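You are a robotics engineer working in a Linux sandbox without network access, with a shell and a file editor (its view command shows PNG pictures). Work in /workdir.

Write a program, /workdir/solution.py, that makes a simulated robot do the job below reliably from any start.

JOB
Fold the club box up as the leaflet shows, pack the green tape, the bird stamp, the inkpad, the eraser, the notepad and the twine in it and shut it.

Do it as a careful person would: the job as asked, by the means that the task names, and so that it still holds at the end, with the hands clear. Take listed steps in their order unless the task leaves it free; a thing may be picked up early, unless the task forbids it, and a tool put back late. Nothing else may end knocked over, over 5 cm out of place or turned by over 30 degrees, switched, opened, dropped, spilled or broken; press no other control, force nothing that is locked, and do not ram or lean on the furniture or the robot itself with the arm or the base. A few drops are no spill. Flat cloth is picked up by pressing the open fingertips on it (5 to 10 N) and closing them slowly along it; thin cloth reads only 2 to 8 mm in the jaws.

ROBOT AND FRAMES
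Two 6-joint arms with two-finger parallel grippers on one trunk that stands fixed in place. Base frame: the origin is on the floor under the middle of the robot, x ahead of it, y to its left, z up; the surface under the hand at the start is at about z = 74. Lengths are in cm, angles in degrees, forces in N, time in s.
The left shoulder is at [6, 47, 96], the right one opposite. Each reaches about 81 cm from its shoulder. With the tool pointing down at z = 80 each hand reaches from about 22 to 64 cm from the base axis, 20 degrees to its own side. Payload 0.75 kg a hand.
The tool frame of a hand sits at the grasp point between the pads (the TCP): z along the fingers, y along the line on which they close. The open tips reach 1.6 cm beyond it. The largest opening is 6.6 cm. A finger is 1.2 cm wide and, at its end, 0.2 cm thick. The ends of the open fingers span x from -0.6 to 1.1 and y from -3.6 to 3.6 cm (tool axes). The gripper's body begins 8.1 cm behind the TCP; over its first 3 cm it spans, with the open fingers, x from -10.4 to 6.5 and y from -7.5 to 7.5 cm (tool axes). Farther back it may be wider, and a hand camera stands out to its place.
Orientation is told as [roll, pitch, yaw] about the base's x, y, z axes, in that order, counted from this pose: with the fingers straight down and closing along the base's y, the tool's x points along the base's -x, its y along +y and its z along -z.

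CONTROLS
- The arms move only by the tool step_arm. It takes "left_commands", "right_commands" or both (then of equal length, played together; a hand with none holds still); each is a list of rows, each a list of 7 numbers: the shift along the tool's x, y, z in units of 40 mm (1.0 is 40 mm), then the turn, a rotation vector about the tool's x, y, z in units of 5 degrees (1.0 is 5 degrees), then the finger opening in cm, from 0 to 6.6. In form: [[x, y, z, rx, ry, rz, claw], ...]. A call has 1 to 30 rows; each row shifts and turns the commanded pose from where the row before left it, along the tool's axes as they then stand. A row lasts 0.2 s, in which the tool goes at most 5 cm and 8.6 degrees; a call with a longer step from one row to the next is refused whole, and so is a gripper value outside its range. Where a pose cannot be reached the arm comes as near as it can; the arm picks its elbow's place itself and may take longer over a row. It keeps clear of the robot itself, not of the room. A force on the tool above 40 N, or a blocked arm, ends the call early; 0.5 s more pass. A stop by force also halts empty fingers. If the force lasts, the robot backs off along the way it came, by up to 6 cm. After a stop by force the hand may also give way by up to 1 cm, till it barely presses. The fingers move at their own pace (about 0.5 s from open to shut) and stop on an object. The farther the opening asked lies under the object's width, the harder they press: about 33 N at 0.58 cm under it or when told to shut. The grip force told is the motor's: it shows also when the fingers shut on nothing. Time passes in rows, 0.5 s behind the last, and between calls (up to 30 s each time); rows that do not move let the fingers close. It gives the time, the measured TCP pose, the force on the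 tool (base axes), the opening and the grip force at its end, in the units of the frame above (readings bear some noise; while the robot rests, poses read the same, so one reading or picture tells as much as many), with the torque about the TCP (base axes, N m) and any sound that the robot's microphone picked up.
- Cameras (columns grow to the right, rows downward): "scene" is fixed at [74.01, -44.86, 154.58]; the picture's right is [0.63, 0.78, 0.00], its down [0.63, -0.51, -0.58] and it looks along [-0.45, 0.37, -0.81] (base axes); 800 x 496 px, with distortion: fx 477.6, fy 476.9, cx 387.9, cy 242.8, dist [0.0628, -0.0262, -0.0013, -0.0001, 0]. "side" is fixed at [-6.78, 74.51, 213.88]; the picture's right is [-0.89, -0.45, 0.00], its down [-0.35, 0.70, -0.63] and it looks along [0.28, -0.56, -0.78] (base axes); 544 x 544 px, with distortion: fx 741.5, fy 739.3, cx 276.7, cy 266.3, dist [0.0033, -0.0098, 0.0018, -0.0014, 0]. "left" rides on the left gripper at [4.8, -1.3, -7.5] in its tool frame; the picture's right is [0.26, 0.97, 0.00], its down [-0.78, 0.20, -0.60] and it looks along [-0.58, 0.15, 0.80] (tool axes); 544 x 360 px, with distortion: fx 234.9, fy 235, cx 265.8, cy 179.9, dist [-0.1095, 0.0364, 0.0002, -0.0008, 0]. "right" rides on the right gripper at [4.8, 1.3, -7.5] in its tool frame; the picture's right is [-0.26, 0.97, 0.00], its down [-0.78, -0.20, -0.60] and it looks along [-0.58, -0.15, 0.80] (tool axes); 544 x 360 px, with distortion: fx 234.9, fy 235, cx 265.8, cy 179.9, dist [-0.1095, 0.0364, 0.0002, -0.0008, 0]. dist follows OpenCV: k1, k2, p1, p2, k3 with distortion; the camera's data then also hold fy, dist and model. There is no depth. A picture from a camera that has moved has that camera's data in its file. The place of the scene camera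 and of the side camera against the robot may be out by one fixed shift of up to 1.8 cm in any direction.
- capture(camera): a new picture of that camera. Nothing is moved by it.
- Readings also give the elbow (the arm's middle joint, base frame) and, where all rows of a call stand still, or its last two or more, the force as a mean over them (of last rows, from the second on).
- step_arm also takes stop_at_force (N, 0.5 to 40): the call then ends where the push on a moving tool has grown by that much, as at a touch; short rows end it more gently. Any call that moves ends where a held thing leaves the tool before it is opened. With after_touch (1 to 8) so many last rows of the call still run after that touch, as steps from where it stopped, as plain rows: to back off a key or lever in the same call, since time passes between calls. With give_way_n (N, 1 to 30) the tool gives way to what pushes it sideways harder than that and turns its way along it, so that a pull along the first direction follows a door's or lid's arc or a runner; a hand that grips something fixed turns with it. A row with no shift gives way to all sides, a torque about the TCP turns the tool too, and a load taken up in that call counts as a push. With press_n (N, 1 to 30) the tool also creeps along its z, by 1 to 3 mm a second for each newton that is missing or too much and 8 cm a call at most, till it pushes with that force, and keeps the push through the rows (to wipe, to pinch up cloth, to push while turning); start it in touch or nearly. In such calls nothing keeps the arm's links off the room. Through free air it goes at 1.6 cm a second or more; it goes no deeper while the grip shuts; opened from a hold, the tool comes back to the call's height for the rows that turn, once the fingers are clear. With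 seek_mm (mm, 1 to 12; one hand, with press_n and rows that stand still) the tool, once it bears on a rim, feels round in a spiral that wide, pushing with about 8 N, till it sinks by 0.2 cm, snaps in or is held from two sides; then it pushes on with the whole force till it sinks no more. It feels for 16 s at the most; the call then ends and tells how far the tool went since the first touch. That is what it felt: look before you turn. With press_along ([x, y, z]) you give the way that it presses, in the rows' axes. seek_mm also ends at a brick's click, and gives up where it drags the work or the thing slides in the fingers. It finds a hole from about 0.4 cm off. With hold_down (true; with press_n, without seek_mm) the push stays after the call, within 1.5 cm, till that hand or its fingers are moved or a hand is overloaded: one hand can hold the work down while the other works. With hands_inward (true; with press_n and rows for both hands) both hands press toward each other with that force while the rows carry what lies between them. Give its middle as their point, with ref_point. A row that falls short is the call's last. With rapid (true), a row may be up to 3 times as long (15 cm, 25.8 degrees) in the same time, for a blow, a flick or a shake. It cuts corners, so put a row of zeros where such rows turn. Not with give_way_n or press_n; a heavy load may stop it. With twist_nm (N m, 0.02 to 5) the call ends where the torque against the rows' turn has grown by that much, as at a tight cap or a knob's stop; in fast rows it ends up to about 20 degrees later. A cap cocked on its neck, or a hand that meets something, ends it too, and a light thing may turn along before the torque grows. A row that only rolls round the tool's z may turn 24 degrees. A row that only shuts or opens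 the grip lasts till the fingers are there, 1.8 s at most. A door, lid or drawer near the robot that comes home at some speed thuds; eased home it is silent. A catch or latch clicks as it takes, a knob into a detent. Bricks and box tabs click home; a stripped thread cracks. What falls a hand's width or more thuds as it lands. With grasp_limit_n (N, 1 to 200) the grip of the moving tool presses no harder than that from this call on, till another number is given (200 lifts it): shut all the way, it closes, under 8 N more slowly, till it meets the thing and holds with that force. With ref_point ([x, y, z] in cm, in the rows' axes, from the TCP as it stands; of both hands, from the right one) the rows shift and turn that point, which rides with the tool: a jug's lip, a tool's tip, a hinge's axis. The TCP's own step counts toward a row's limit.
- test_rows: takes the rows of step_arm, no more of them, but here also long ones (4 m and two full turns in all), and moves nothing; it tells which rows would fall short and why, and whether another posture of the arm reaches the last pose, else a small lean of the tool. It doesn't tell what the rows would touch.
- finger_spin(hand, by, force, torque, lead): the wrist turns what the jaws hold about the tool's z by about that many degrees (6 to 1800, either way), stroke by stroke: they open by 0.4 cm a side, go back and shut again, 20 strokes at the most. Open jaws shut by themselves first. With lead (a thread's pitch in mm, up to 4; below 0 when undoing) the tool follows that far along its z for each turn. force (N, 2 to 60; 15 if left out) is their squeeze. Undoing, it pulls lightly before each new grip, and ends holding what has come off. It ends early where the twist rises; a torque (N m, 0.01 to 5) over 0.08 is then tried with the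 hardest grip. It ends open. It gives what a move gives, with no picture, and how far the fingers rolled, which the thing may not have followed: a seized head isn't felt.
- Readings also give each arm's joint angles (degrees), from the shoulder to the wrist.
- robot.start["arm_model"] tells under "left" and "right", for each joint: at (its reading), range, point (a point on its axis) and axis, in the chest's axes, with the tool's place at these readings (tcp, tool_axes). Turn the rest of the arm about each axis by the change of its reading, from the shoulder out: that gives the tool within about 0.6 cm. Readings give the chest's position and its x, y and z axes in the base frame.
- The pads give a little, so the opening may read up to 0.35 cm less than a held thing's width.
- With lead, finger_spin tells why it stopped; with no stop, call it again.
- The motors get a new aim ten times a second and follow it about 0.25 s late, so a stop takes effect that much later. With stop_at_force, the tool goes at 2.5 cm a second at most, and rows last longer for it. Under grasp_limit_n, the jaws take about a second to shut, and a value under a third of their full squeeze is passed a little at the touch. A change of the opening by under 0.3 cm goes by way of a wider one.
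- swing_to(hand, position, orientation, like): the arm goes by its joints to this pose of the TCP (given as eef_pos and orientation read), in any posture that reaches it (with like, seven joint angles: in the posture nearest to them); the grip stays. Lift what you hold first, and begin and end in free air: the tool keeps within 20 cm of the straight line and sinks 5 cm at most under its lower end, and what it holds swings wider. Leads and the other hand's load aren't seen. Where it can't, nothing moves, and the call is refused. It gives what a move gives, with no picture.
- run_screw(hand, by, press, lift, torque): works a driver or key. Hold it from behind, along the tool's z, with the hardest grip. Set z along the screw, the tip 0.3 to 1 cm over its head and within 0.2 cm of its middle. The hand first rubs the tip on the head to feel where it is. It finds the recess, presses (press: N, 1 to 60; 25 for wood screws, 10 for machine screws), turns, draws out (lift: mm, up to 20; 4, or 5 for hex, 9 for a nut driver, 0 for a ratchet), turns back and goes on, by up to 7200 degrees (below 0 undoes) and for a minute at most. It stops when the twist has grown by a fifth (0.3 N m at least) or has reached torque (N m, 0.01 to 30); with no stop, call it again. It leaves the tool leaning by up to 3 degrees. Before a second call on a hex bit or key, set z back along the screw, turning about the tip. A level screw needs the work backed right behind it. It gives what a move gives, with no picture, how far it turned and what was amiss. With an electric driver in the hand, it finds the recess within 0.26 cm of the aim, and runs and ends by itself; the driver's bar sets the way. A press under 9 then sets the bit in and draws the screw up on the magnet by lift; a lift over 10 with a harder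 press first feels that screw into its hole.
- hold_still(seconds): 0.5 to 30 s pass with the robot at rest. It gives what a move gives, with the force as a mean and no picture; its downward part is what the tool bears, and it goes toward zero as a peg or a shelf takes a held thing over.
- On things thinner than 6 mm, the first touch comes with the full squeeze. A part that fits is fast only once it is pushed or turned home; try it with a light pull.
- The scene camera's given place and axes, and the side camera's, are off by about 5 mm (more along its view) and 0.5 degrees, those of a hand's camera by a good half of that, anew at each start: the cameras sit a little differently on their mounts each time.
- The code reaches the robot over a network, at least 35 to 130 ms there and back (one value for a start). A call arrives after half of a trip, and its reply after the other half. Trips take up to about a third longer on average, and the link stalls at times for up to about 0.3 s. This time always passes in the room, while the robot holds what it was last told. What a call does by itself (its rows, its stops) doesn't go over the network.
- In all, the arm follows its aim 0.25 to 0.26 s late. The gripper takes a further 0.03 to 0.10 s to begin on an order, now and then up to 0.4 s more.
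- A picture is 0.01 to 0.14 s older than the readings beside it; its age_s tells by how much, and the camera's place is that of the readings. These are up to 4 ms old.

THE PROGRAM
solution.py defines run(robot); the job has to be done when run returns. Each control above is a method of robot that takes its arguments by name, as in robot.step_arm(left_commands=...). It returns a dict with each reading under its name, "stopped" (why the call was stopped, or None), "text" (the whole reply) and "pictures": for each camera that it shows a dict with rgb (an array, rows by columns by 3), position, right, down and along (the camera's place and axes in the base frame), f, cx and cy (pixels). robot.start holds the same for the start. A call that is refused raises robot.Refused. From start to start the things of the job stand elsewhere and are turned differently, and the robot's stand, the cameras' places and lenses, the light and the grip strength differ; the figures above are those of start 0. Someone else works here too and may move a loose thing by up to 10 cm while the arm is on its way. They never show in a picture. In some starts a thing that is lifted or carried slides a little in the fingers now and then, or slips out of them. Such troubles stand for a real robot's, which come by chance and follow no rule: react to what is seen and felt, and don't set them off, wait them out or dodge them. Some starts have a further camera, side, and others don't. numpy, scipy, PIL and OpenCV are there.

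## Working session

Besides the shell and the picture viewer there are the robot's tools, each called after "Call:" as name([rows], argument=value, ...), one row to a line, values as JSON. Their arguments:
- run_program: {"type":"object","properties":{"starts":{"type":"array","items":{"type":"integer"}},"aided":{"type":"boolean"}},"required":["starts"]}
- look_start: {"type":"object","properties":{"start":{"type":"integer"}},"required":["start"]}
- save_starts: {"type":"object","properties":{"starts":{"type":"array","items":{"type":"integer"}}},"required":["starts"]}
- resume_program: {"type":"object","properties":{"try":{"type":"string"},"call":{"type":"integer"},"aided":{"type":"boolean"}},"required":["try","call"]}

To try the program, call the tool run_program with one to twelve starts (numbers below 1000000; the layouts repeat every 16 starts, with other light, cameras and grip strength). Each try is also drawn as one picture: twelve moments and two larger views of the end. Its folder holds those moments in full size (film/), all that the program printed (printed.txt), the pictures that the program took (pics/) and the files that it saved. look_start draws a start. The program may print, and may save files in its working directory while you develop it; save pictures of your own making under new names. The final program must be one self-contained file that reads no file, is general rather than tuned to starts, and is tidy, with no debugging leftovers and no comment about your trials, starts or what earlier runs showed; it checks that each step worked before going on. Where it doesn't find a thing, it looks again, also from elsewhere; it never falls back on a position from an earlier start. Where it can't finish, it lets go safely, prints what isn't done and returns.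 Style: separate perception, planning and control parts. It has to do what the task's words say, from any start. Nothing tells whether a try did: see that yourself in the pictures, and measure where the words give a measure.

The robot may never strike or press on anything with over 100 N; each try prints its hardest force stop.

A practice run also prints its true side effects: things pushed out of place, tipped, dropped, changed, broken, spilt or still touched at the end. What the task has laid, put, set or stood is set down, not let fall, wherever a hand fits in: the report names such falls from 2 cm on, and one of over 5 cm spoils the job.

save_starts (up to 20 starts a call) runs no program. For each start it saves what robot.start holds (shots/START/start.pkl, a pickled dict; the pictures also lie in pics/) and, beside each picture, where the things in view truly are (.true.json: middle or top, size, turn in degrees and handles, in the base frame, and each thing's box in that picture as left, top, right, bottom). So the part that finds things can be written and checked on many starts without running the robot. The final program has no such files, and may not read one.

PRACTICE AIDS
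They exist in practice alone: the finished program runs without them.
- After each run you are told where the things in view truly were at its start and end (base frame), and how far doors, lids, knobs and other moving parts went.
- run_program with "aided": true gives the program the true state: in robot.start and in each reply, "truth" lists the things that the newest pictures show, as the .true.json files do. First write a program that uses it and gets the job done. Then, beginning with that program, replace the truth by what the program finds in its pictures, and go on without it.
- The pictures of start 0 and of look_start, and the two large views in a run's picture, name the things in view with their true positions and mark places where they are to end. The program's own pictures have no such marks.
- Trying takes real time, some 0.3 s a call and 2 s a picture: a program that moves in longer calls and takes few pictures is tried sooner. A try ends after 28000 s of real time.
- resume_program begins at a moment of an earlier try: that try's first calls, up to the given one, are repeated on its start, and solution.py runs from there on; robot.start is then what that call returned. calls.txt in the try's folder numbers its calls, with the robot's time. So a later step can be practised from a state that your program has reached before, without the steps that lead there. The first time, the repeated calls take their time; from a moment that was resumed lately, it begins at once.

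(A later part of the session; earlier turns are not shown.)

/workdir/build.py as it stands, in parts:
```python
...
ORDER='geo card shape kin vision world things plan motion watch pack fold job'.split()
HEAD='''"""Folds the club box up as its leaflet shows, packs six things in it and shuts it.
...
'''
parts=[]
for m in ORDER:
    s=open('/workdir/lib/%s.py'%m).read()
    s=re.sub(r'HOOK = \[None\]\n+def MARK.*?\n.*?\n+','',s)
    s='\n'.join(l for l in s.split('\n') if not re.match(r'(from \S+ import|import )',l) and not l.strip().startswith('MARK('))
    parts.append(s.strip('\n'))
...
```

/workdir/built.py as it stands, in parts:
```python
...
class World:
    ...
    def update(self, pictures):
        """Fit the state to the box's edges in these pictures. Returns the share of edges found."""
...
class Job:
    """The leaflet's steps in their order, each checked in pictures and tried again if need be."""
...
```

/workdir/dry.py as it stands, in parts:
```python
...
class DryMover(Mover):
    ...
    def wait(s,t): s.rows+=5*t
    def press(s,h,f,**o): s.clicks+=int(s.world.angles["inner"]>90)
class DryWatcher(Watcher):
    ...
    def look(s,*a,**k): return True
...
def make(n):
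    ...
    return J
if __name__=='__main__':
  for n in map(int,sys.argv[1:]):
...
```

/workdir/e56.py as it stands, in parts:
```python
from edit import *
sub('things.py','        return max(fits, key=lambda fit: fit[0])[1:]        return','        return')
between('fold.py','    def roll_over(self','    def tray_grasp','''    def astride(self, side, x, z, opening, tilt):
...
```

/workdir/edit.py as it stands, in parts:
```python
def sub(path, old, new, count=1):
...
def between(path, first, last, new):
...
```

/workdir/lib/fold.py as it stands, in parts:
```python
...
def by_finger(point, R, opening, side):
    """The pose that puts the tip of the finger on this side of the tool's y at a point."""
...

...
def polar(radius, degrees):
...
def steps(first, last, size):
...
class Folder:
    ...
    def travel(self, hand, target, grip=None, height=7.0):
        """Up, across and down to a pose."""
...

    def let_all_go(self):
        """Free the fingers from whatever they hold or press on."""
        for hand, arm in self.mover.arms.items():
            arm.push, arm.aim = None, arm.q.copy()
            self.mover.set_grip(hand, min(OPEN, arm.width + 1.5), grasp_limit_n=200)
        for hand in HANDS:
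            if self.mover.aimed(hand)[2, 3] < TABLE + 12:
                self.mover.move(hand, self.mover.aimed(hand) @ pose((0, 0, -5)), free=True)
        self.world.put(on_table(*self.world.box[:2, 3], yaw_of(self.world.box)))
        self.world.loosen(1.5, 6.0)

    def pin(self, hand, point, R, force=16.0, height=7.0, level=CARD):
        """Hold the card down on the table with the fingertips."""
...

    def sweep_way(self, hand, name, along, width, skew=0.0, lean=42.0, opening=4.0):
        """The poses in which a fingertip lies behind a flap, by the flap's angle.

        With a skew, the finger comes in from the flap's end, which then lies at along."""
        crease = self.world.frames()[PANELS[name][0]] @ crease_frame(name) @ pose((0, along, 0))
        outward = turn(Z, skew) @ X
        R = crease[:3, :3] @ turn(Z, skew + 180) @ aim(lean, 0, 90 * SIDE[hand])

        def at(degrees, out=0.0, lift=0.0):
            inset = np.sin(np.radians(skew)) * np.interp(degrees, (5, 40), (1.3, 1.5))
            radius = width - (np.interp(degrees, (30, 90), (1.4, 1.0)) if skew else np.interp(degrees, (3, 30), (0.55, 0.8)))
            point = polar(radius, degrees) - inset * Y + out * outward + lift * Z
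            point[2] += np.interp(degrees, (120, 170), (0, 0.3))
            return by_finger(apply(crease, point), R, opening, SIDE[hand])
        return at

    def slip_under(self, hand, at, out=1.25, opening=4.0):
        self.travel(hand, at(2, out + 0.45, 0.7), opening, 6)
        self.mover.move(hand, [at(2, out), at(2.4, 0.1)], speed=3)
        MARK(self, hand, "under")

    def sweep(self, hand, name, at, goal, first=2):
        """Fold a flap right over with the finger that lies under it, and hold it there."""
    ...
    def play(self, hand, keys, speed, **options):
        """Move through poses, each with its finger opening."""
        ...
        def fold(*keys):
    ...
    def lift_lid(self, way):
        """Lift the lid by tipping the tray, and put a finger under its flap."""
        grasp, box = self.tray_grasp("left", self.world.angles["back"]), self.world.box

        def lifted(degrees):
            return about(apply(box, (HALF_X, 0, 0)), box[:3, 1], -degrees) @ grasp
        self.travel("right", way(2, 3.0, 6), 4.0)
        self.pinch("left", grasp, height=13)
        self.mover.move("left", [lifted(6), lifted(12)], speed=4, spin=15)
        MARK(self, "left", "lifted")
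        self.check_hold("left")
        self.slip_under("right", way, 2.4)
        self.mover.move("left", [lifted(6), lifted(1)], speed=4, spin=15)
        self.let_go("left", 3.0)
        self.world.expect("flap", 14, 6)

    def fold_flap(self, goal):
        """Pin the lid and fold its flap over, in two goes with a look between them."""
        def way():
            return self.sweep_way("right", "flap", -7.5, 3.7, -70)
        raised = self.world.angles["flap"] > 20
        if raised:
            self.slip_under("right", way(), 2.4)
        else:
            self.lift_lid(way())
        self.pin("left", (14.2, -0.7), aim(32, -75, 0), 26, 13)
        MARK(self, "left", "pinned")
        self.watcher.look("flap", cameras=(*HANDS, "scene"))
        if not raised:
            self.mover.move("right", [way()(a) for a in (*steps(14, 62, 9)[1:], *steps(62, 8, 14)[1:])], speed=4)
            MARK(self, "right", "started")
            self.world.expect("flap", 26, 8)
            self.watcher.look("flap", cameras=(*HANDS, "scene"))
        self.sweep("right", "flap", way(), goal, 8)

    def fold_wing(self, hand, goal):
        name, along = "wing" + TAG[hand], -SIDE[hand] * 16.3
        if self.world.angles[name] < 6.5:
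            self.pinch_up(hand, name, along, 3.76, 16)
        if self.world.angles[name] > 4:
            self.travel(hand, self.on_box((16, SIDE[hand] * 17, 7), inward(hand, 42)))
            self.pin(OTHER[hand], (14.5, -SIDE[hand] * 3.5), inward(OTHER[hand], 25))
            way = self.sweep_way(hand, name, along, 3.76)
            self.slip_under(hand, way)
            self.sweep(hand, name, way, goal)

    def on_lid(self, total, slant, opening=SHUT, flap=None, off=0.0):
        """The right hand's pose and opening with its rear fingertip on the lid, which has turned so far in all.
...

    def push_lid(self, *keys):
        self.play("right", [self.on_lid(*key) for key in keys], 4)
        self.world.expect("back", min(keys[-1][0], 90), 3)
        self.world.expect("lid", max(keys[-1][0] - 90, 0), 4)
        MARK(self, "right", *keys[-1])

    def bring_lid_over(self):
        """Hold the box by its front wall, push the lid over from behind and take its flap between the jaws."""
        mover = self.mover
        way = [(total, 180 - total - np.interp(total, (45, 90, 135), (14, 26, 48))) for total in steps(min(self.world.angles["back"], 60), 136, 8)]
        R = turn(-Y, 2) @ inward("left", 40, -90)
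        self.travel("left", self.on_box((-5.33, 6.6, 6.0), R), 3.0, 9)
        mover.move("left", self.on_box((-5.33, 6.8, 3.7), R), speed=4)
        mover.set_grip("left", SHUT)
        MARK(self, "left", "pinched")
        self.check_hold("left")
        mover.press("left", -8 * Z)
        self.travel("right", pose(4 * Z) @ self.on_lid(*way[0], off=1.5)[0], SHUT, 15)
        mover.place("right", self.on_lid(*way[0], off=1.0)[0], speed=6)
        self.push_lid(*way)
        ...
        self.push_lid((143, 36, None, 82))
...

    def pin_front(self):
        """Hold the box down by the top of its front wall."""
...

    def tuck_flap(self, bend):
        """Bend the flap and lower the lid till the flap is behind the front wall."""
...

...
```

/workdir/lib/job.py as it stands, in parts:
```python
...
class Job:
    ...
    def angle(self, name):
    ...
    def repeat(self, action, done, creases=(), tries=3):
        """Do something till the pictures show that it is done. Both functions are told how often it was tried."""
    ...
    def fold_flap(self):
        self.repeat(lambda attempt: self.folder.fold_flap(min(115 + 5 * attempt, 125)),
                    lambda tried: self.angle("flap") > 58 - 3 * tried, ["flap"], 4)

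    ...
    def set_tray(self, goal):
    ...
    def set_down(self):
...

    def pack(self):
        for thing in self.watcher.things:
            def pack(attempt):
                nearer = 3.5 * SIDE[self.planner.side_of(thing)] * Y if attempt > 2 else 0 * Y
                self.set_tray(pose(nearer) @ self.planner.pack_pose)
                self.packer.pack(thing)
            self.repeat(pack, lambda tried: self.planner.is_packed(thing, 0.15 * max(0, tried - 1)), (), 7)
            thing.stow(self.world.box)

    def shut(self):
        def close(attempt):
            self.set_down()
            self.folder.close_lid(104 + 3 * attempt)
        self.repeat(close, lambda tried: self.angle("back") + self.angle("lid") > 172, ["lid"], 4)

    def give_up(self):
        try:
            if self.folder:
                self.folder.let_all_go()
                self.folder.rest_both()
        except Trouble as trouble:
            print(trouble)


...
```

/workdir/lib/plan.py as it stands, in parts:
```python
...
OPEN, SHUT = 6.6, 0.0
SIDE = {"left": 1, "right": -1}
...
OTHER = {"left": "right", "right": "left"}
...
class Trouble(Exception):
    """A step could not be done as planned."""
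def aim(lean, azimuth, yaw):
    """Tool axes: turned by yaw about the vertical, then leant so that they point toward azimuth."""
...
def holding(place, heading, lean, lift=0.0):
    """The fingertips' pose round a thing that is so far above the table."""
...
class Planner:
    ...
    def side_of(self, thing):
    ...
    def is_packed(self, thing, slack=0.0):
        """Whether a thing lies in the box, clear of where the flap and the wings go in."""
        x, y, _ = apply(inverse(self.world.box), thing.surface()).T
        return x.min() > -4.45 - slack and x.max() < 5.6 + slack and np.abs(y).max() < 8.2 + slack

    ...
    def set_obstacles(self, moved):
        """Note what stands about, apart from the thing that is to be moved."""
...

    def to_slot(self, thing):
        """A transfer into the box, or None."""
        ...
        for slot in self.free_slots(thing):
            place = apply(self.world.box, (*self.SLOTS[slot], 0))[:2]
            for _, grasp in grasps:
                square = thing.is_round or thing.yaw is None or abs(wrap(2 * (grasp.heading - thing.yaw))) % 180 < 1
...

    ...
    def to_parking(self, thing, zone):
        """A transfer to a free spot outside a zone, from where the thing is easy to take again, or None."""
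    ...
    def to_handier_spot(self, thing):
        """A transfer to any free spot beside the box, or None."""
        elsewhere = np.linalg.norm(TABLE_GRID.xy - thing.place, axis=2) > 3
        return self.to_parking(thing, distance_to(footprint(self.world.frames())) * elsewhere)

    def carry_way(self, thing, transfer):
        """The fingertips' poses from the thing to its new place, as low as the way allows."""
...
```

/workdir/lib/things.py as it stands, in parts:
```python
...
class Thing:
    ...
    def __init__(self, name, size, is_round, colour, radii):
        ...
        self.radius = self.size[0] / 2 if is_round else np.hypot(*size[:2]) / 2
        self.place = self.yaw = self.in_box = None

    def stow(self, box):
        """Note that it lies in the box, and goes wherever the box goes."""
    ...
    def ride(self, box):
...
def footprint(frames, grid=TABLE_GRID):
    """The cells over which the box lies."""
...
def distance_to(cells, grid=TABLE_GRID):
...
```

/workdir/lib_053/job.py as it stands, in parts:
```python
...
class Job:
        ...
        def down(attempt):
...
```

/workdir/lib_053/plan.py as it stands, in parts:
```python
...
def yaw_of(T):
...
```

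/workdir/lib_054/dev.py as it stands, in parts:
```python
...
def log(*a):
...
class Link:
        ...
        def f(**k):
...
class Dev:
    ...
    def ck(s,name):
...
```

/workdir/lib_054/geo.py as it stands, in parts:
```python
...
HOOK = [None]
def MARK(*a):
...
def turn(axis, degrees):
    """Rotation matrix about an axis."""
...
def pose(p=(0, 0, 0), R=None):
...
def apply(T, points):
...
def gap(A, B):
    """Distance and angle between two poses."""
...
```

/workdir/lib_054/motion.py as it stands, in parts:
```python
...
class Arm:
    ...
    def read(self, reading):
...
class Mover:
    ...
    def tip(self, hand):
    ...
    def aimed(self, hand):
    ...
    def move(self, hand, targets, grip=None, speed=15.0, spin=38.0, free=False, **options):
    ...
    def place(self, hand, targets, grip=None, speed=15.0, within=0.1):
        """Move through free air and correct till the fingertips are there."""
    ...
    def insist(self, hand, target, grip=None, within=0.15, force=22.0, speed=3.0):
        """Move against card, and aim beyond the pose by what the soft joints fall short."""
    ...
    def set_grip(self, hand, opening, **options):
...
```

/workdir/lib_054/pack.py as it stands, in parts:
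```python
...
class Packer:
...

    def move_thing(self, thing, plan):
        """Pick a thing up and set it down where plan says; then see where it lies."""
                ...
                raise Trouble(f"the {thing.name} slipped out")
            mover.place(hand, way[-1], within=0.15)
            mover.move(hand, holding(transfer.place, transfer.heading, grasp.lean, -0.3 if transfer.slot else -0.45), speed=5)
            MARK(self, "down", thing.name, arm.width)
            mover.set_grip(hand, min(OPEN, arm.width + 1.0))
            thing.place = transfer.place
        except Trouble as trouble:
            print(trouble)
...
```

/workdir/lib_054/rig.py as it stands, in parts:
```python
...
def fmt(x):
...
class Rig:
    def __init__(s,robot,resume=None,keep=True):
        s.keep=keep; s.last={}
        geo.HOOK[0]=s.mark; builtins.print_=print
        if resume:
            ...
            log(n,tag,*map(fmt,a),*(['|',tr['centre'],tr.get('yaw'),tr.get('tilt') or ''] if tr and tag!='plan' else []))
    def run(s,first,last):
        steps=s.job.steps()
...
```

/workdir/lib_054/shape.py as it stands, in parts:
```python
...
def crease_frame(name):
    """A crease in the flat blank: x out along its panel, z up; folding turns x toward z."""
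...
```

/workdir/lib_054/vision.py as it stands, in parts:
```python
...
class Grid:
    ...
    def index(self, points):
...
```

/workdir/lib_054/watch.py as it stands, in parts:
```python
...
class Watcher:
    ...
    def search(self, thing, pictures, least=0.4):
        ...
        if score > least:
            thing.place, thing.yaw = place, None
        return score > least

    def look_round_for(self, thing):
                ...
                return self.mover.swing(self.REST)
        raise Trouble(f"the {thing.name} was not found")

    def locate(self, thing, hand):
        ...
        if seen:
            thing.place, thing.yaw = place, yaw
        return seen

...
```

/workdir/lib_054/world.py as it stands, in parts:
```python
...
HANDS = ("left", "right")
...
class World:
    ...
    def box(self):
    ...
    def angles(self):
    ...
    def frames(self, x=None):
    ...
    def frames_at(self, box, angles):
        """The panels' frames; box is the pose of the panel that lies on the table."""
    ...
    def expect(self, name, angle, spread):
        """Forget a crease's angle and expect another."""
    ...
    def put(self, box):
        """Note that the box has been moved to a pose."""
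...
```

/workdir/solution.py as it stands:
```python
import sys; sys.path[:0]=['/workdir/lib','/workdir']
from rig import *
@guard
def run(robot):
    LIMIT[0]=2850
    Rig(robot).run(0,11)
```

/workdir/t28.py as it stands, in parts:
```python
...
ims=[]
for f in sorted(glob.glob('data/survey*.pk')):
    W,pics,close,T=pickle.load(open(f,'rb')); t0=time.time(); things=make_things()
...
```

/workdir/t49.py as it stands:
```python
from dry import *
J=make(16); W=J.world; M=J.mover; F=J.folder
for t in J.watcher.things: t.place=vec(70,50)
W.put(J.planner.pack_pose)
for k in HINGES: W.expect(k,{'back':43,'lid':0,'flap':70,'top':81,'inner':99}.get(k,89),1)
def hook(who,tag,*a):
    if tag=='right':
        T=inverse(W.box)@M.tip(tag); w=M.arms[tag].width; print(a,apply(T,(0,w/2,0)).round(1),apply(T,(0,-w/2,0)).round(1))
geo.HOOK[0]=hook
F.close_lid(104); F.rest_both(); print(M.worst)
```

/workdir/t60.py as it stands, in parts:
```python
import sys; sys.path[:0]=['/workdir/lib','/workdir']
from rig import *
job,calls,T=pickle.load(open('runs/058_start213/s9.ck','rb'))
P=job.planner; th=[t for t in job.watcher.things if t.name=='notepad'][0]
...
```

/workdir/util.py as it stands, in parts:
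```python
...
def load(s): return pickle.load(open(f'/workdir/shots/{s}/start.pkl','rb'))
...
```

```bash
cd /workdir; cp -r lib lib_058; cat > e60.py <<'E'
from edit import *
# flap
between('fold.py','    def sweep_way(','    def slip_under(','''    def sweep_way(self, hand, name, along, width, skew=0.0, depth=0.0, opening=4.0):
        """The poses in which a fingertip lies behind a flap, by the flap's angle.

        With a skew, the finger comes in from the flap's end, which then lies at along. As it rises it goes in
        to a depth and lies flatter, since the flap's edge would else wedge the soft arm out."""
        crease = self.world.frames()[PANELS[name][0]] @ crease_frame(name) @ pose((0, along, 0))
        outward = turn(Z, skew) @ X

        def at(degrees, out=0.0, lift=0.0):
            lean = np.interp(degrees, (8, 32, 105), (42, 52, 42)) if skew else 42
            inset = np.sin(np.radians(skew)) * np.interp(degrees, (5, 32), (1.5, depth))
            radius = width - (np.interp(degrees, (30, 90), (1.4, 1.0)) if skew else np.interp(degrees, (3, 30), (0.55, 0.8)))
            point = polar(radius, degrees) - inset * Y + out * outward + lift * Z
            point[2] += np.interp(degrees, (120, 170), (0, 0.3))
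            R = crease[:3, :3] @ turn(Z, skew + 180) @ aim(lean, 0, 90 * SIDE[hand])
            return by_finger(apply(crease, point), R, opening, SIDE[hand])
        return at

''')
sub('fold.py','[lifted(6), lifted(12)]','[lifted(7), lifted(14)]')
sub('fold.py','[lifted(6), lifted(1)]','[lifted(7), lifted(1)]')
between('fold.py','    def fold_flap(','    def fold_wing(','''    def fold_flap(self, goal, depth):
        """Pin the lid and fold its flap over, in two goes with a look between them."""
        def way():
            return self.sweep_way("right", "flap", -7.5, 3.7, -70, depth)
        raised = self.world.angles["flap"] > 20
        if raised:
            self.slip_under("right", way(), 2.4)
        else:
            self.lift_lid(way())
        self.pin("left", (14.2, -0.7), aim(32, -75, 0), 26, 13)
        MARK(self, "left", "pinned")
        self.watcher.look("flap", cameras=(*HANDS, "scene"))
        if not raised:
            self.mover.move("right", [way()(a) for a in steps(5, 62, 9)[1:]], speed=4)
            MARK(self, "right", "raised")
            self.mover.move("right", [way()(a) for a in steps(62, 18, 14)[1:]], speed=4)
            MARK(self, "right", "started")
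            self.world.expect("flap", 33, 9)
            self.watcher.look("flap", cameras=(*HANDS, "scene"))
        self.sweep("right", "flap", way(), goal, 5 if raised else 18)

''')
sub('job.py','''self.folder.fold_flap(min(115 + 5 * attempt, 125)),
                    lambda tried: self.angle("flap") > 58 - 3 * tried, ["flap"], 4)''','''self.folder.fold_flap(115 + 7 * (self.angle("flap") > 40), (2.5, 3.0, 2.0)[attempt % 3]),
                    lambda tried: self.angle("flap") > 58 - 3 * min(tried, 3), ["flap"], 8)''')
# letting go
between('fold.py','    def let_all_go(','        self.world.put(on_table','''    def let_all_go(self):
        """Free the fingers from whatever they hold or press on, last those that hold the box down."""
        for hand, arm in sorted(self.mover.arms.items(), key=lambda item: item[1].push is not None):
            arm.push, arm.aim = None, arm.q.copy()
            self.mover.set_grip(hand, min(OPEN, arm.width + 1.5), grasp_limit_n=200)
            if self.mover.aimed(hand)[2, 3] < TABLE + 12:
                self.mover.move(hand, self.mover.aimed(hand) @ pose((0, 0, -5)), free=True)
''')
# lid
between('fold.py','    def push_lid(','    def bring_lid_over(','''    def push_lid(self, *keys):
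        """Move through poses on the lid. Returns how far the hand falls short of the last one."""
        self.play("right", [self.on_lid(*key) for key in keys], 4)
        self.world.expect("back", min(keys[-1][0], 90), 3)
        self.world.expect("lid", max(keys[-1][0] - 90, 0), 4)
        short = gap(self.mover.tip("right"), self.mover.aimed("right"))[0]
        MARK(self, "right", *keys[-1], short)
        return short

''')
s=open('lib/fold.py').read(); i=s.index('    def tuck_flap(')
open('lib/fold.py','w').write(s[:i]+'''    def take_flap_anew(self):
        """Find the lid again, where the box has slid from under the hand, and take its flap once more."""
        self.mover.arms["right"].aim = self.mover.arms["right"].q.copy()
        self.mover.set_grip("right", 6.2)
        self.world.expect("lid", 30, 12)
        self.world.expect("flap", 75, 10)
        self.watcher.look("lid", cameras=(*HANDS, "scene"), shift=0.8)
        self.push_lid((126, 51, 6.2), (134, 43, 6.2), (142, 35, 6.0))
        self.push_lid((143, 36, None, 82))

    def tuck_flap(self, bend):
        """Bend the flap and lower the lid till the flap is behind the front wall."""
        if self.push_lid((146, 36, None, bend - 6)) > 1.6:
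            self.take_flap_anew()
            self.push_lid((146, 36, None, bend - 6))
        for total, slant, more in ((151, 36, 0), (157, 36, 2), (162, 31, 2), (166, 23, 1)):
            if self.push_lid((total, slant, None, bend + more)) > 2.0:
                raise Trouble("the lid did not come down")
        target, opening = self.on_lid(167.5, 19, None, bend + 1)
        self.mover.insist("right", target, opening, within=0.2, force=13)
        MARK(self, "right", "insisted", (self.mover.tip("right") - target)[2, 3])
        if self.mover.tip("right")[2, 3] > target[2, 3] + 0.9:
            raise Trouble("the flap did not go in")
        self.push_lid((172, 10, 4.0), (172, 2, 4.2))

    def press_lid(self, force):
        """Press the lid home, with its flap already in the box."""
        mover = self.mover
        self.push_lid((176, -2, 3.2))
        self.push_lid((181, 0, 3.2))
        mover.press("right", -force * Z)
        MARK(self, "right", "pressed")
        mover.wait(12)
        mover.arms["right"].push = None
        mover.move("right", pose(8 * Z) @ mover.aimed("right"), speed=6, free=True)
        self.world.expect("flap", 88, 4)

    def close_lid(self, bend):
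        mover = self.mover
        self.bring_lid_over()
        self.pin_front()
        self.tuck_flap(bend)
        mover.arms["left"].push = None
        mover.move("left", pose(1.0 * Z) @ mover.aimed("left") @ pose((0, 0, -6)), free=True)
        self.press_lid(8)

    def press_again(self, force):
        self.travel("right", *self.on_lid(172, 2, 3.2, off=2.5), 12)
        self.press_lid(force)
''')
between('job.py','    def shut(self):','    def give_up(','''    def shut(self):
        def turned():
            return self.angle("back") + self.angle("lid")

        def close(attempt):
            if turned() > 160:
                return self.folder.press_again(min(10 + 4 * attempt, 22))
            self.set_down()
            self.folder.close_lid(104 + 3 * min(attempt, 2))
        self.repeat(close, lambda tried: turned() > 177 - max(0, tried - 3), ["lid"], 6)

''')
# packing
between('job.py','    def pack(self):','    def shut(self):','''    def pack(self):
        """Where a thing cannot be taken or put in, the box is shifted away from it or toward it."""
        shifts = (0, 0, -6.5, 0, 3.5, 3.5, -6.5, 0, 0)
        for thing in self.watcher.things:
            def pack(attempt):
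                self.set_tray(pose(shifts[attempt] * SIDE[self.planner.side_of(thing)] * Y) @ self.planner.pack_pose)
                self.packer.pack(thing)
            self.repeat(pack, lambda tried: self.planner.is_packed(thing, 0.15 * np.clip(tried - 1, 0, 5)), (), len(shifts))
            thing.stow(self.world.box)

''')
sub('plan.py','''        return x.min() > -4.45 - slack''','''        return not thing.missing and x.min() > -4.45 - slack''')
sub('things.py','''        self.place = self.yaw = self.in_box = None
''','''        self.place = self.yaw = self.in_box = None
        self.missing = False
''')
sub('watch.py','''            thing.place, thing.yaw = place, None
        return score > least''','''            thing.place, thing.yaw, thing.missing = place, None, False
        return score > least''')
sub('watch.py','''            thing.place, thing.yaw = place, yaw
''','''            thing.place, thing.yaw, thing.missing = place, yaw, False
''')
sub('watch.py','''        raise Trouble(f"the {thing.name} was not found")''','''        thing.missing = True
        raise Trouble(f"the {thing.name} was not found")''')
sub('plan.py','''        return self.to_parking(thing, distance_to(footprint(self.world.frames())) * elsewhere)''',
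'''        boxes = self.world.box, self.pack_pose
        covered = np.any([footprint(self.world.frames_at(box, self.world.angles)) for box in boxes], 0)
        return self.to_parking(thing, distance_to(covered) * elsewhere)''')
sub('plan.py','''    def to_slot(self, thing):''','''    def slot_place(self, slot):
        return apply(self.world.box, (*self.SLOTS[slot], 0))[:2]

    def to_slot(self, thing):''')
sub('plan.py','''            place = apply(self.world.box, (*self.SLOTS[slot], 0))[:2]
            for _''','''            place = self.slot_place(slot)
            for _''')
sub('pack.py','''            mover.place(hand, way[-1], within=0.15)
            mover.move(hand, holding(transfer.place, transfer.heading, grasp.lean, -0.3 if transfer.slot else -0.45), speed=5)
            MARK(self, "down", thing.name, arm.width)
            mover.set_grip(hand, min(OPEN, arm.width + 1.0))
            thing.place = transfer.place
''','''            if not transfer.slot:
                mover.place(hand, way[-1], within=0.15)
                mover.move(hand, holding(transfer.place, transfer.heading, grasp.lean, -0.45), speed=5)
            elif not self.lower_into_box(grasp, transfer.slot):
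                mover.move(hand, way[::-1], free=True)
                mover.move(hand, holding(thing.place, grasp.heading, grasp.lean, -0.45), speed=5)
            MARK(self, "down", thing.name, arm.width)
            thing.place = mover.tip(hand)[:2, 3]
            mover.set_grip(hand, min(OPEN, arm.width + 1.0))
''')
sub('pack.py','''    def move_thing(self''','''    def lower_into_box(self, grasp, slot):
        """Lower a held thing into a slot, wherever the box now is. Returns whether it came down to the floor."""
        mover, hand = self.mover, grasp.hand

        def at(lift):
            return holding(self.planner.slot_place(slot), yaw_of(self.world.box), grasp.lean, lift)

        def sinks(lift, blocked):
            mover.move(hand, at(lift), speed=5)
            MARK(self, "sinks", lift, (mover.tip(hand) - at(0))[2, 3])
            return mover.tip(hand)[2, 3] < at(blocked)[2, 3]
        for shift in (0.1, 1.0):
            self.watcher.look(cameras=(OTHER[hand], "scene"), shift=shift, yaw=4 * shift)
            mover.place(hand, at(5.3), within=0.15)
            if sinks(3.0, 4.0) and sinks(-0.3, 1.3):
                return True
            mover.move(hand, at(5.3), speed=8)
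        return False

    def move_thing(self''')
E
python e60.py && python t49.py && timeout 300 python dry.py 16 2>&1 | tail -32
```

```text
(np.float64(136.0), np.float64(-4.0), np.float64(0.0)) [ 1.1 -1.5  9.4] [ 1.3 -1.5  9.3]
(142, 35, 6.0, np.float64(0.0)) [-5.3 -1.5  9.1] [ 0.7 -1.5  8.8]
(143, 36, None, 82, np.float64(0.0)) [-4.6 -1.5  8.8] [ 0.6 -1.5  8.7]
(146, 36, None, 98, np.float64(0.0)) [-3.9 -1.5  8.3] [ 0.4 -1.5  8.4]
(151, 36, None, 104, np.float64(0.0)) [-3.9 -1.5  7.4] [ 0.  -1.5  7.9]
(157, 36, None, 106, np.float64(0.0)) [-4.1 -1.5  6.4] [-0.3 -1.5  7.3]
(162, 31, None, 106, np.float64(0.0)) [-4.2 -1.5  5.9] [-0.5 -1.5  6.8]
(166, 23, None, 105, np.float64(0.0)) [-4.3 -1.5  5.8] [-0.6 -1.5  6.4]
('insisted', np.float64(4.2032834485894455e-05)) [-4.3 -1.5  5.8] [-0.7 -1.5  6.2]
(172, 2, 4.2, np.float64(0.0)) [-5.  -1.5  6.1] [-0.8 -1.5  5.7]
(176, -2, 3.2, np.float64(0.0)) [-4.  -1.5  5.6] [-0.9 -1.5  5.2]
(181, 0, 3.2, np.float64(0.0)) [-4.1 -1.5  4.6] [-0.9 -1.5  4.7]
('pressed',) [-4.1 -1.5  4.6] [-0.9 -1.5  4.7]
{'reach': np.float64(5.7350802326195165), 'plat': np.float64(3.7596727589220036), 'body': np.float64(4.941352851990061), 'hands': np.float64(3.28560695601551), 'room': np.float64(2.754215527435592), 'q4': np.float64(13.146377918714963), 'things': np.float64(42.059565035119114)}
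     green tape left -60 12 [28. 16.] -90 None
     eraser left -42 12 [40.  20.5] -3 None
    slid right [ 38.83 -12.04   6.08] [39.5 -5.9]
16 laying the blank out 56s cpu 4 reach 9.9 plat 3.5 body 7.4 hands 3.3 room 1.8 q4 8.7 things 6.0
16 folding the sides 82s cpu 4 reach 3.1 plat 11.2 body 3.7 hands 5.1 room 5.1 q4 22.9 things 2.7
16 folding the ears 129s cpu 6 reach 4.0 plat 2.9 body 5.2 hands 4.3 room 6.3 q4 22.4 things 6.7
16 raising the front wall 47s cpu 2 reach 5.8 plat 1.6 body 8.0 hands 4.9 room 6.3 q4 22.4 things 8.2
16 rolling the front wall over 41s cpu 3 reach 4.5 plat 6.0 body 4.9 hands 2.1 room 6.3 q4 22.3 things 8.3
16 folding the back wall 33s cpu 2 reach 3.0 plat 4.0 body 3.8 hands 3.7 room 6.3 q4 32.4 things 8.5
16 folding the lid's flap 43s cpu 1 reach 5.6 plat 9.9 body 3.1 hands 3.6 room 0.6 q4 32.4 things 6.4
16 folding the lid's wings 81s cpu 3 reach 1.9 plat 12.2 body 3.7 hands 5.9 room 4.7 q4 30.7 things 2.2
16 setting the box on its floor 15s cpu 1 reach 13.8 plat 3.2 body 10.8 hands 20.0 room 18.9 q4 39.7 things 12.6
     green tape left -90 12 [34.   3.4] -3 front left
     bird stamp right -75 12 [37.9 -6.4] -3 back right
     inkpad right 60 12 [33.5 -6.2] -3 front right
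     eraser left 10 12 [38.1 -1.8] -3 back middle
     notepad left -13 12 [38.4  3. ] -3 back left
     twine right 0 12 [33.7 -1.4] -3 front middle
16 packing the things 128s cpu 14 reach 4.1 plat 3.5 body 8.7 hands 10.5 room 2.0 q4 25.2
16 shutting the lid 61s cpu 2 reach 5.6 plat 3.8 body 4.2 hands 3.3 room 2.5 q4 13.1 things 2.6
```

```bash
cd /workdir; cat > t61.py <<'E'
import sys
L=sys.argv[1]
src=open('dry.py').read().replace("['lib']","['%s']"%L).split("if __name__")[0]
sys.path[:0]=[L]; import geo,fold,job
exec(src)
import fold; print(fold.__file__)
for n in range(16,32) if False else sorted(int(f[11:-3]) for f in __import__('glob').glob('data/survey*.pk')):
    J=make(n); W=J.world; M=J.mover; F=J.folder
    W.put(J.planner.tip_pose); W.lying='back'
    for k in HINGES: W.expect(k,{'back':45,'lid':0,'flap':0,'top':81,'inner':99,'wing+':0,'wing-':0}.get(k,89),1)
    geo.HOOK[0]=lambda *a:None
    try: F.fold_flap(115,2.5) if L=='lib' else F.fold_flap(115)
    except Trouble as e: print(e)
    print(n,' '.join('%s %.1f'%kv for kv in M.worst.items() if kv[0]!='things'))
E
(python t61.py lib > a.txt 2>&1 &  python t61.py lib_058 > b.txt 2>&1; wait); paste a.txt b.txt
cat > t62.py <<'E'
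import sys; sys.path[:0]=['/workdir/lib','/workdir']
from rig import *
job,calls,T=pickle.load(open('runs/058_start213/s9.ck','rb'))
P=job.planner; W=job.world
for t in job.watcher.things: t.missing=False
th=[t for t in job.watcher.things if t.name=='notepad'][0]
th.place=np.array([61.1,8.5]); th.yaw=72.
for t,p in zip(job.watcher.things[:4],[(-1.8, 4.8),(2.7, -4.8),(-1.8, -4.8),(2.6, -0.2)]): t.place=apply(W.box,(*p,0))[:2]; t.yaw=-3; t.stow(W.box)
for dy in (0,-5,-6.5,-8):
    W.put(pose(dy*Y)@P.pack_pose)
    for t in job.watcher.things[:4]: t.ride(W.box)
    P.set_obstacles(th); x=P.to_slot(th) or P.to_handier_spot(th); print(dy,x and fmt(x),x and len(P.carry_way(th,x)))
E
python t62.py
```

```text
/workdir/lib/fold.py	/workdir/lib_058/fold.py
16 reach 4.4 plat 11.0 body 3.1 hands 3.6 room 0.6 q4 32.4	16 reach 4.4 plat 11.6 body 3.6 hands 4.3 room 0.6 q4 32.4
17 reach 4.4 plat 11.0 body 3.1 hands 3.6 room 1.8 q4 34.0	17 reach 4.4 plat 11.6 body 3.6 hands 4.3 room 1.8 q4 34.0
23 reach 4.4 plat 11.0 body 3.1 hands 3.6 room 3.0 q4 33.4	23 reach 4.4 plat 11.6 body 3.6 hands 4.3 room 3.0 q4 33.4
24 reach 4.4 plat 11.0 body 3.1 hands 3.6 room 0.1 q4 32.9	24 reach 4.4 plat 11.6 body 3.6 hands 4.3 room 0.1 q4 32.9
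26 reach 4.4 plat 11.0 body 3.1 hands 3.6 room 1.8 q4 33.9	26 reach 4.4 plat 11.6 body 3.6 hands 4.3 room 1.9 q4 33.9
29 reach 4.4 plat 11.0 body 3.1 hands 3.6 room 0.0 q4 32.3	29 reach 4.4 plat 11.6 body 3.6 hands 4.3 room 0.0 q4 32.3
0 None None
-5 l h-18 l34 w4.0 o6.4 -> [54.5 13. ] h-35  5
-6.5 l h-18 l34 w4.0 o6.4 -> [54.5 13. ] h-35  5
-8 l h-18 l34 w4.0 o6.4 -> [54.5 13. ] h-35  5
```

```bash
cd /workdir; cat lib/dev.py; cat runs/058_start215/printed.txt | head -20; nproc
```

```text
"""development harness: logging, checkpoints, overlays"""
import sys, os, pickle, time, traceback
from motion import *
from PIL import Image
np.set_printoptions(precision=2,suppress=True,linewidth=200)
SH={'left side':'side+','right side':'side-','left front ear':'front ear+','right front ear':'front ear-','left back ear':'back ear+','right back ear':'back ear-','front wall':'front','wall top':'top','inner wall':'inner','back wall':'back','lid':'lid','lid flap':'flap','left lid wing':'wing+','right lid wing':'wing-'}
def log(*a):
    with open('log.txt','a') as f: print(*[np.round(x,2) if isinstance(x,(float,np.floating)) else x for x in a],file=f)
def _gs(p): return {k:v for k,v in p.__dict__.items() if k in ('camera','rgb','height','width','f','centre','dist','stated','q','pose')}
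def _ss(p,d): p.__dict__.update(d); p._measure_colours()
Picture.__getstate__=_gs; Picture.__setstate__=_ss
def _wgs(w): return {k:v for k,v in w.__dict__.items() if k!='edges'}
World.__getstate__=_wgs
class Link:
    def __init__(s,robot,calls=0): s._r=robot; s.calls=calls; s.start=robot.start; s.Refused=robot.Refused; s.truth=robot.start.get('truth'); s.last=robot.start
    def __getattr__(s,n):
        if n.startswith('_'): raise AttributeError(n)
        def f(**k):
            s.calls+=1; r=getattr(s._r,n)(**k); s.truth=r.get('truth',s.truth)
            if 'time_s' in r: s.last=r
            if r.get('stopped') or any('out of reach' in key for key in r): log('   STOP',s.calls,[l[:260] for l in r['text'].split('\n') if 'stop' in l or 'reach' in l or 'note' in l])
            for key in r:
                if 'sound' in key or 'heard' in key or 'microphone' in key: log('   SOUND',key,r[key])
            return r
        return f
def tstr(link):
    o=[]
    for t in link.truth or []:
        if t['name']=='club box': o.append('box %s %s t%s'%(t['centre'],t['yaw'],t['tilt']))
        elif 'now' in t and abs(t['now'])>.4: o.append('%s=%.0f'%(SH.get(t['name'][9:],t['name']),t['now']))
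    return ' '.join(o)
def tang(link): return {SH[t['name'][9:]]:t['now'] for t in link.truth or [] if 'now' in t and t['name'][9:] in SH}
def overlay(W,p,e=None,k=1):
    im=p.rgb.copy()
    if k!=1: im=cv2.resize(im,None,fx=k,fy=k,interpolation=cv2.INTER_CUBIC)
    if e is None: e=Edges(p,W.camera_pose(p),W.frames()); e.found=e.visible=np.ones(len(e.pixels),bool)
    for u,f,v,s in zip(e.pixels,e.found,e.visible,e.silhouette):
        cv2.circle(im,(int((u[0]+.5)*k),int((u[1]+.5)*k)),1,((0,150,0) if s else (0,0,255)) if f else (255,0,0) if v else (120,120,120),-1)
    return im
def aim(tilt,az,yaz):
    a=np.radians(az); return turn([np.sin(a),-np.cos(a),0],tilt)@turn(Z,yaz)@TOOL_DOWN
class Dev:
    def __init__(s,robot,resume=None):
        if resume:
            s.W,arms,calls=pickle.load(open('/workdir/runs/%s.ck'%resume,'rb')); s.link=Link(robot,calls)
            s.M=Mover.__new__(Mover); s.M.robot,s.M.world,s.M.arms,s.M.reading=s.link,s.W,arms,robot.start; return
        s.link=Link(robot); st=robot.start; s.W=W=World(st); s.M=Mover(s.link,W,st)
        pics=[Picture(c,p) for c,p in st['pictures'].items()]
        for p in pics:
            if p.camera in HANDS: log('mount',W.set_mount(p.camera,p,st),W.shift[p.camera]); W.attach(p,s.M.arms[p.camera].q)
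        t=[t for t in st['truth'] if t['name']=='club box'][0]; W.x[:2]=t['centre'][:2]; W.x[5]=t['yaw']+90
        W.P[0,0]=W.P[1,1]=.05**2; W.P[5,5]=.3**2
        log('fit',W.update(pics),W.x[:6])
    def ck(s,name):
        pickle.dump((s.W,s.M.arms,s.link.calls),open(name+'.ck','wb')); log('CK',name,s.link.calls)
    def B(s,p,R=None): return s.W.box@pose(p,R)
    def st(s,h,tag=''):
        a=s.M.arms[h]; Bi=inverse(s.W.box)
        log(s.link.calls,tag,h[0],'tip',(Bi@s.M.tip(h))[:3,3],'F',Bi[:3,:3]@a.force,'w',a.width,'|',tstr(s.link))
    def look(s,*cams,fit=True):
        ps=[s.M.picture(c) for c in cams]
        pickle.dump((s.W,ps,s.link.truth),open('look%03d.pk'%s.link.calls,'wb'))
        if fit:
            q=s.W.update(ps); log(s.link.calls,'look',cams,q,s.W.x[:6],{k:round(v) for k,v in s.W.angles.items() if abs(v)>.5},'|',tstr(s.link))
        for i,p in enumerate(ps): Image.fromarray(overlay(s.W,p,s.W.edges[i]) if fit else p.rgb).save('o%03d_%s.png'%(s.link.calls,p.camera))
        return ps
def guard(f):
    def run(robot):
        try: f(robot)
        except BaseException: log("ERR",[(f.name,f.lineno) for f in traceback.extract_tb(sys.exc_info()[2])],traceback.format_exc().strip().split("\n")[-1][:300])
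    return run
def startno(): return int(os.getcwd().split('start')[-1].split('_')[0].split('/')[0])
def tbox(link):
    t=[t for t in link.truth or [] if t['name']=='club box']
    return t[0] if t else None
def record(d):
    """log command minus reading and joint torques after each follow"""
    M=d.M; old=M.follow; data=[]
    def follow(paths,*a,**k):
        old(paths,*a,**k)
        for h in paths:
            arm=M.arms[h]; T,J=arm.kinematics.jacobian(arm.q); r=M.reading
            tau=np.degrees(J[:3]).T@np.array(r[h+'_force'])/100+J[3:].T@np.array(r[h+'_ft_torque'])
            data.append((h,arm.command-arm.q,tau,arm.q.copy()))
        pickle.dump(data,open('stiff.pk','wb'))
    M.follow=follow
from shape import *
from scipy.spatial import cKDTree
def clear(W,hands,skip=()):
    """design check: hands = {name:(tip pose, opening)}"""
    out=[]; P={h:apply(T,hand_points(w)) for h,(T,w) in hands.items()}; F=W.frames()
    for h,p in P.items():
        T=hands[h][0]; wrist=apply(T,[-.6,0,-21.6]); nb=len(BODY_POINTS)
        plat=np.hypot(np.maximum(p[:,0]-17,0),np.maximum(p[:,2]-83.3,0)).min()
        ds={n:panel_distance(n,F[n],p).min() for n in NAMES if n not in skip}
        out.append('%s reach %.0f plat %.1f low %.2f body %.1f %s'%(h[0],np.linalg.norm(wrist-W.kinematics[h].shoulder),plat,p[:,2].min()-74,p[-nb:,2].min()-74,' '.join('%s:%.1f'%(n,v) for n,v in ds.items() if v<.8)))
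    if len(P)==2: out.append('hands %.1f'%cKDTree(P['left']).query(P['right'])[0].min())
    return ' | '.join(out)
2
```

```bash
cd /workdir; cat > build_logged.py <<'E'
import re, ast
exec(open('build.py').read().split("parts=[]")[0])
parts=[]
for m in ORDER:
    s=open('/workdir/lib/%s.py'%m).read()
    parts.append('\n'.join(l for l in s.split('\n') if not re.match(r'(from \S+ import|import )',l)).strip('\n'))
dev=open('lib/dev.py').read(); rig=open('lib/rig.py').read()
tail='import sys, os, pickle, time, traceback, types\n'+dev[dev.index('np.set_print'):dev.index('def tstr')]+dev[dev.index('def guard'):dev.index('def startno')]
tail+=rig[rig.index('T0=time'):rig.index('    def run(s,first')].replace("geo.HOOK[0]=s.mark; builtins.print_=print","HOOK[0]=s.mark")
tail+='''
_m=types.ModuleType('flat'); _m.__dict__.update(globals()); sys.modules['flat']=_m
for _c in list(globals().values()):
    if isinstance(_c,type) and _c.__module__==Job.__module__ and _c is not Job: _c.__module__='flat'
Job.__module__='flat'
@guard
def run(robot):
    LIMIT[0]=2700
    rig=Rig(robot); job=rig.job
    for i,(name,step) in enumerate(job.steps()):
        try: step()
        except Trouble as e:
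            print('Stopped',name,e); log('FAILED',name,e,{k:round(v) for k,v in job.world.angles.items()}); rig.ck('failed'); return job.give_up()
        rig.ck('s%d'%i)
    print("The box is folded, packed and shut.")
'''
src=HEAD+'\n\n'+'\n\n\n'.join(parts)+'\n'+tail
ast.parse(src); open('logged.py','w').write(src)
E
python build_logged.py; python build.py; cat > smoke.py <<'E'
import ast,sys,collections,importlib.util,pickle,os,traceback,numpy as np
for f in sys.argv[1:]:
    t=ast.parse(open(f).read()); names=[]
    for n in t.body:
        if isinstance(n,(ast.FunctionDef,ast.ClassDef)): names.append(n.name)
        elif isinstance(n,ast.Assign): names+=[x.id for tg in n.targets for x in ast.walk(tg) if isinstance(x,ast.Name) and isinstance(x.ctx,ast.Store)]
    print(f,'dups',[k for k,v in collections.Counter(names).items() if v>1])
    g={'__name__':'solution'}; exec(compile(open(f).read(),f,'exec'),g)
    import builtins
    und={n.id for n in ast.walk(t) if isinstance(n,ast.Name) and isinstance(n.ctx,ast.Load)}-set(g)-set(dir(builtins))
    loc={n.id for n in ast.walk(t) if isinstance(n,ast.Name) and isinstance(n.ctx,ast.Store)}|{n.arg for n in ast.walk(t) if isinstance(n,ast.arg)}|{n.name for n in ast.walk(t) if isinstance(n,(ast.FunctionDef,ast.ExceptHandler))}
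    print('undefined',und-loc)
    st=pickle.load(open('/workdir/shots/0/start.pkl','rb'))
    class R:
        start=st
        class Refused(Exception): pass
        def step_arm(s,**k): raise s.Refused('no')
    here=os.getcwd(); os.makedirs('/tmp/sm',exist_ok=True); os.chdir('/tmp/sm'); g['run'](R()); os.system('cat log.txt; ls; rm -f *'); os.chdir(here)
E
python smoke.py logged.py built.py
```

```text
2393 lines
FAILED finding the box and the things no {'front': 0, 'top': 0, 'inner': 0, 'back': 0, 'lid': 0, 'flap': 0, 'side+': 0, 'front ear+': 0, 'back ear+': 0, 'wing+': 0, 'side-': 0, 'front ear-': 0, 'back ear-': 0, 'wing-': 0}
CK failed 1 t=0 wall 2 cpu 5
failed.ck
log.txt
logged.py dups ['run']
undefined {'ckfile'}
Stopped finding the box and the things no
built.py dups []
undefined set()
Stopped, as no. Not done: finding the box and the things, laying the blank out, folding the sides, folding the ears, raising the front wall, rolling the front wall over, folding the back wall, folding the lid's flap, folding the lid's wings, setting the box on its floor, packing the things, shutting the lid.
cat: log.txt: No such file or directory
```

```bash
cd /workdir; cp logged.py solution.py; cp built.py built_059.py
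```

```text
(no output)
```

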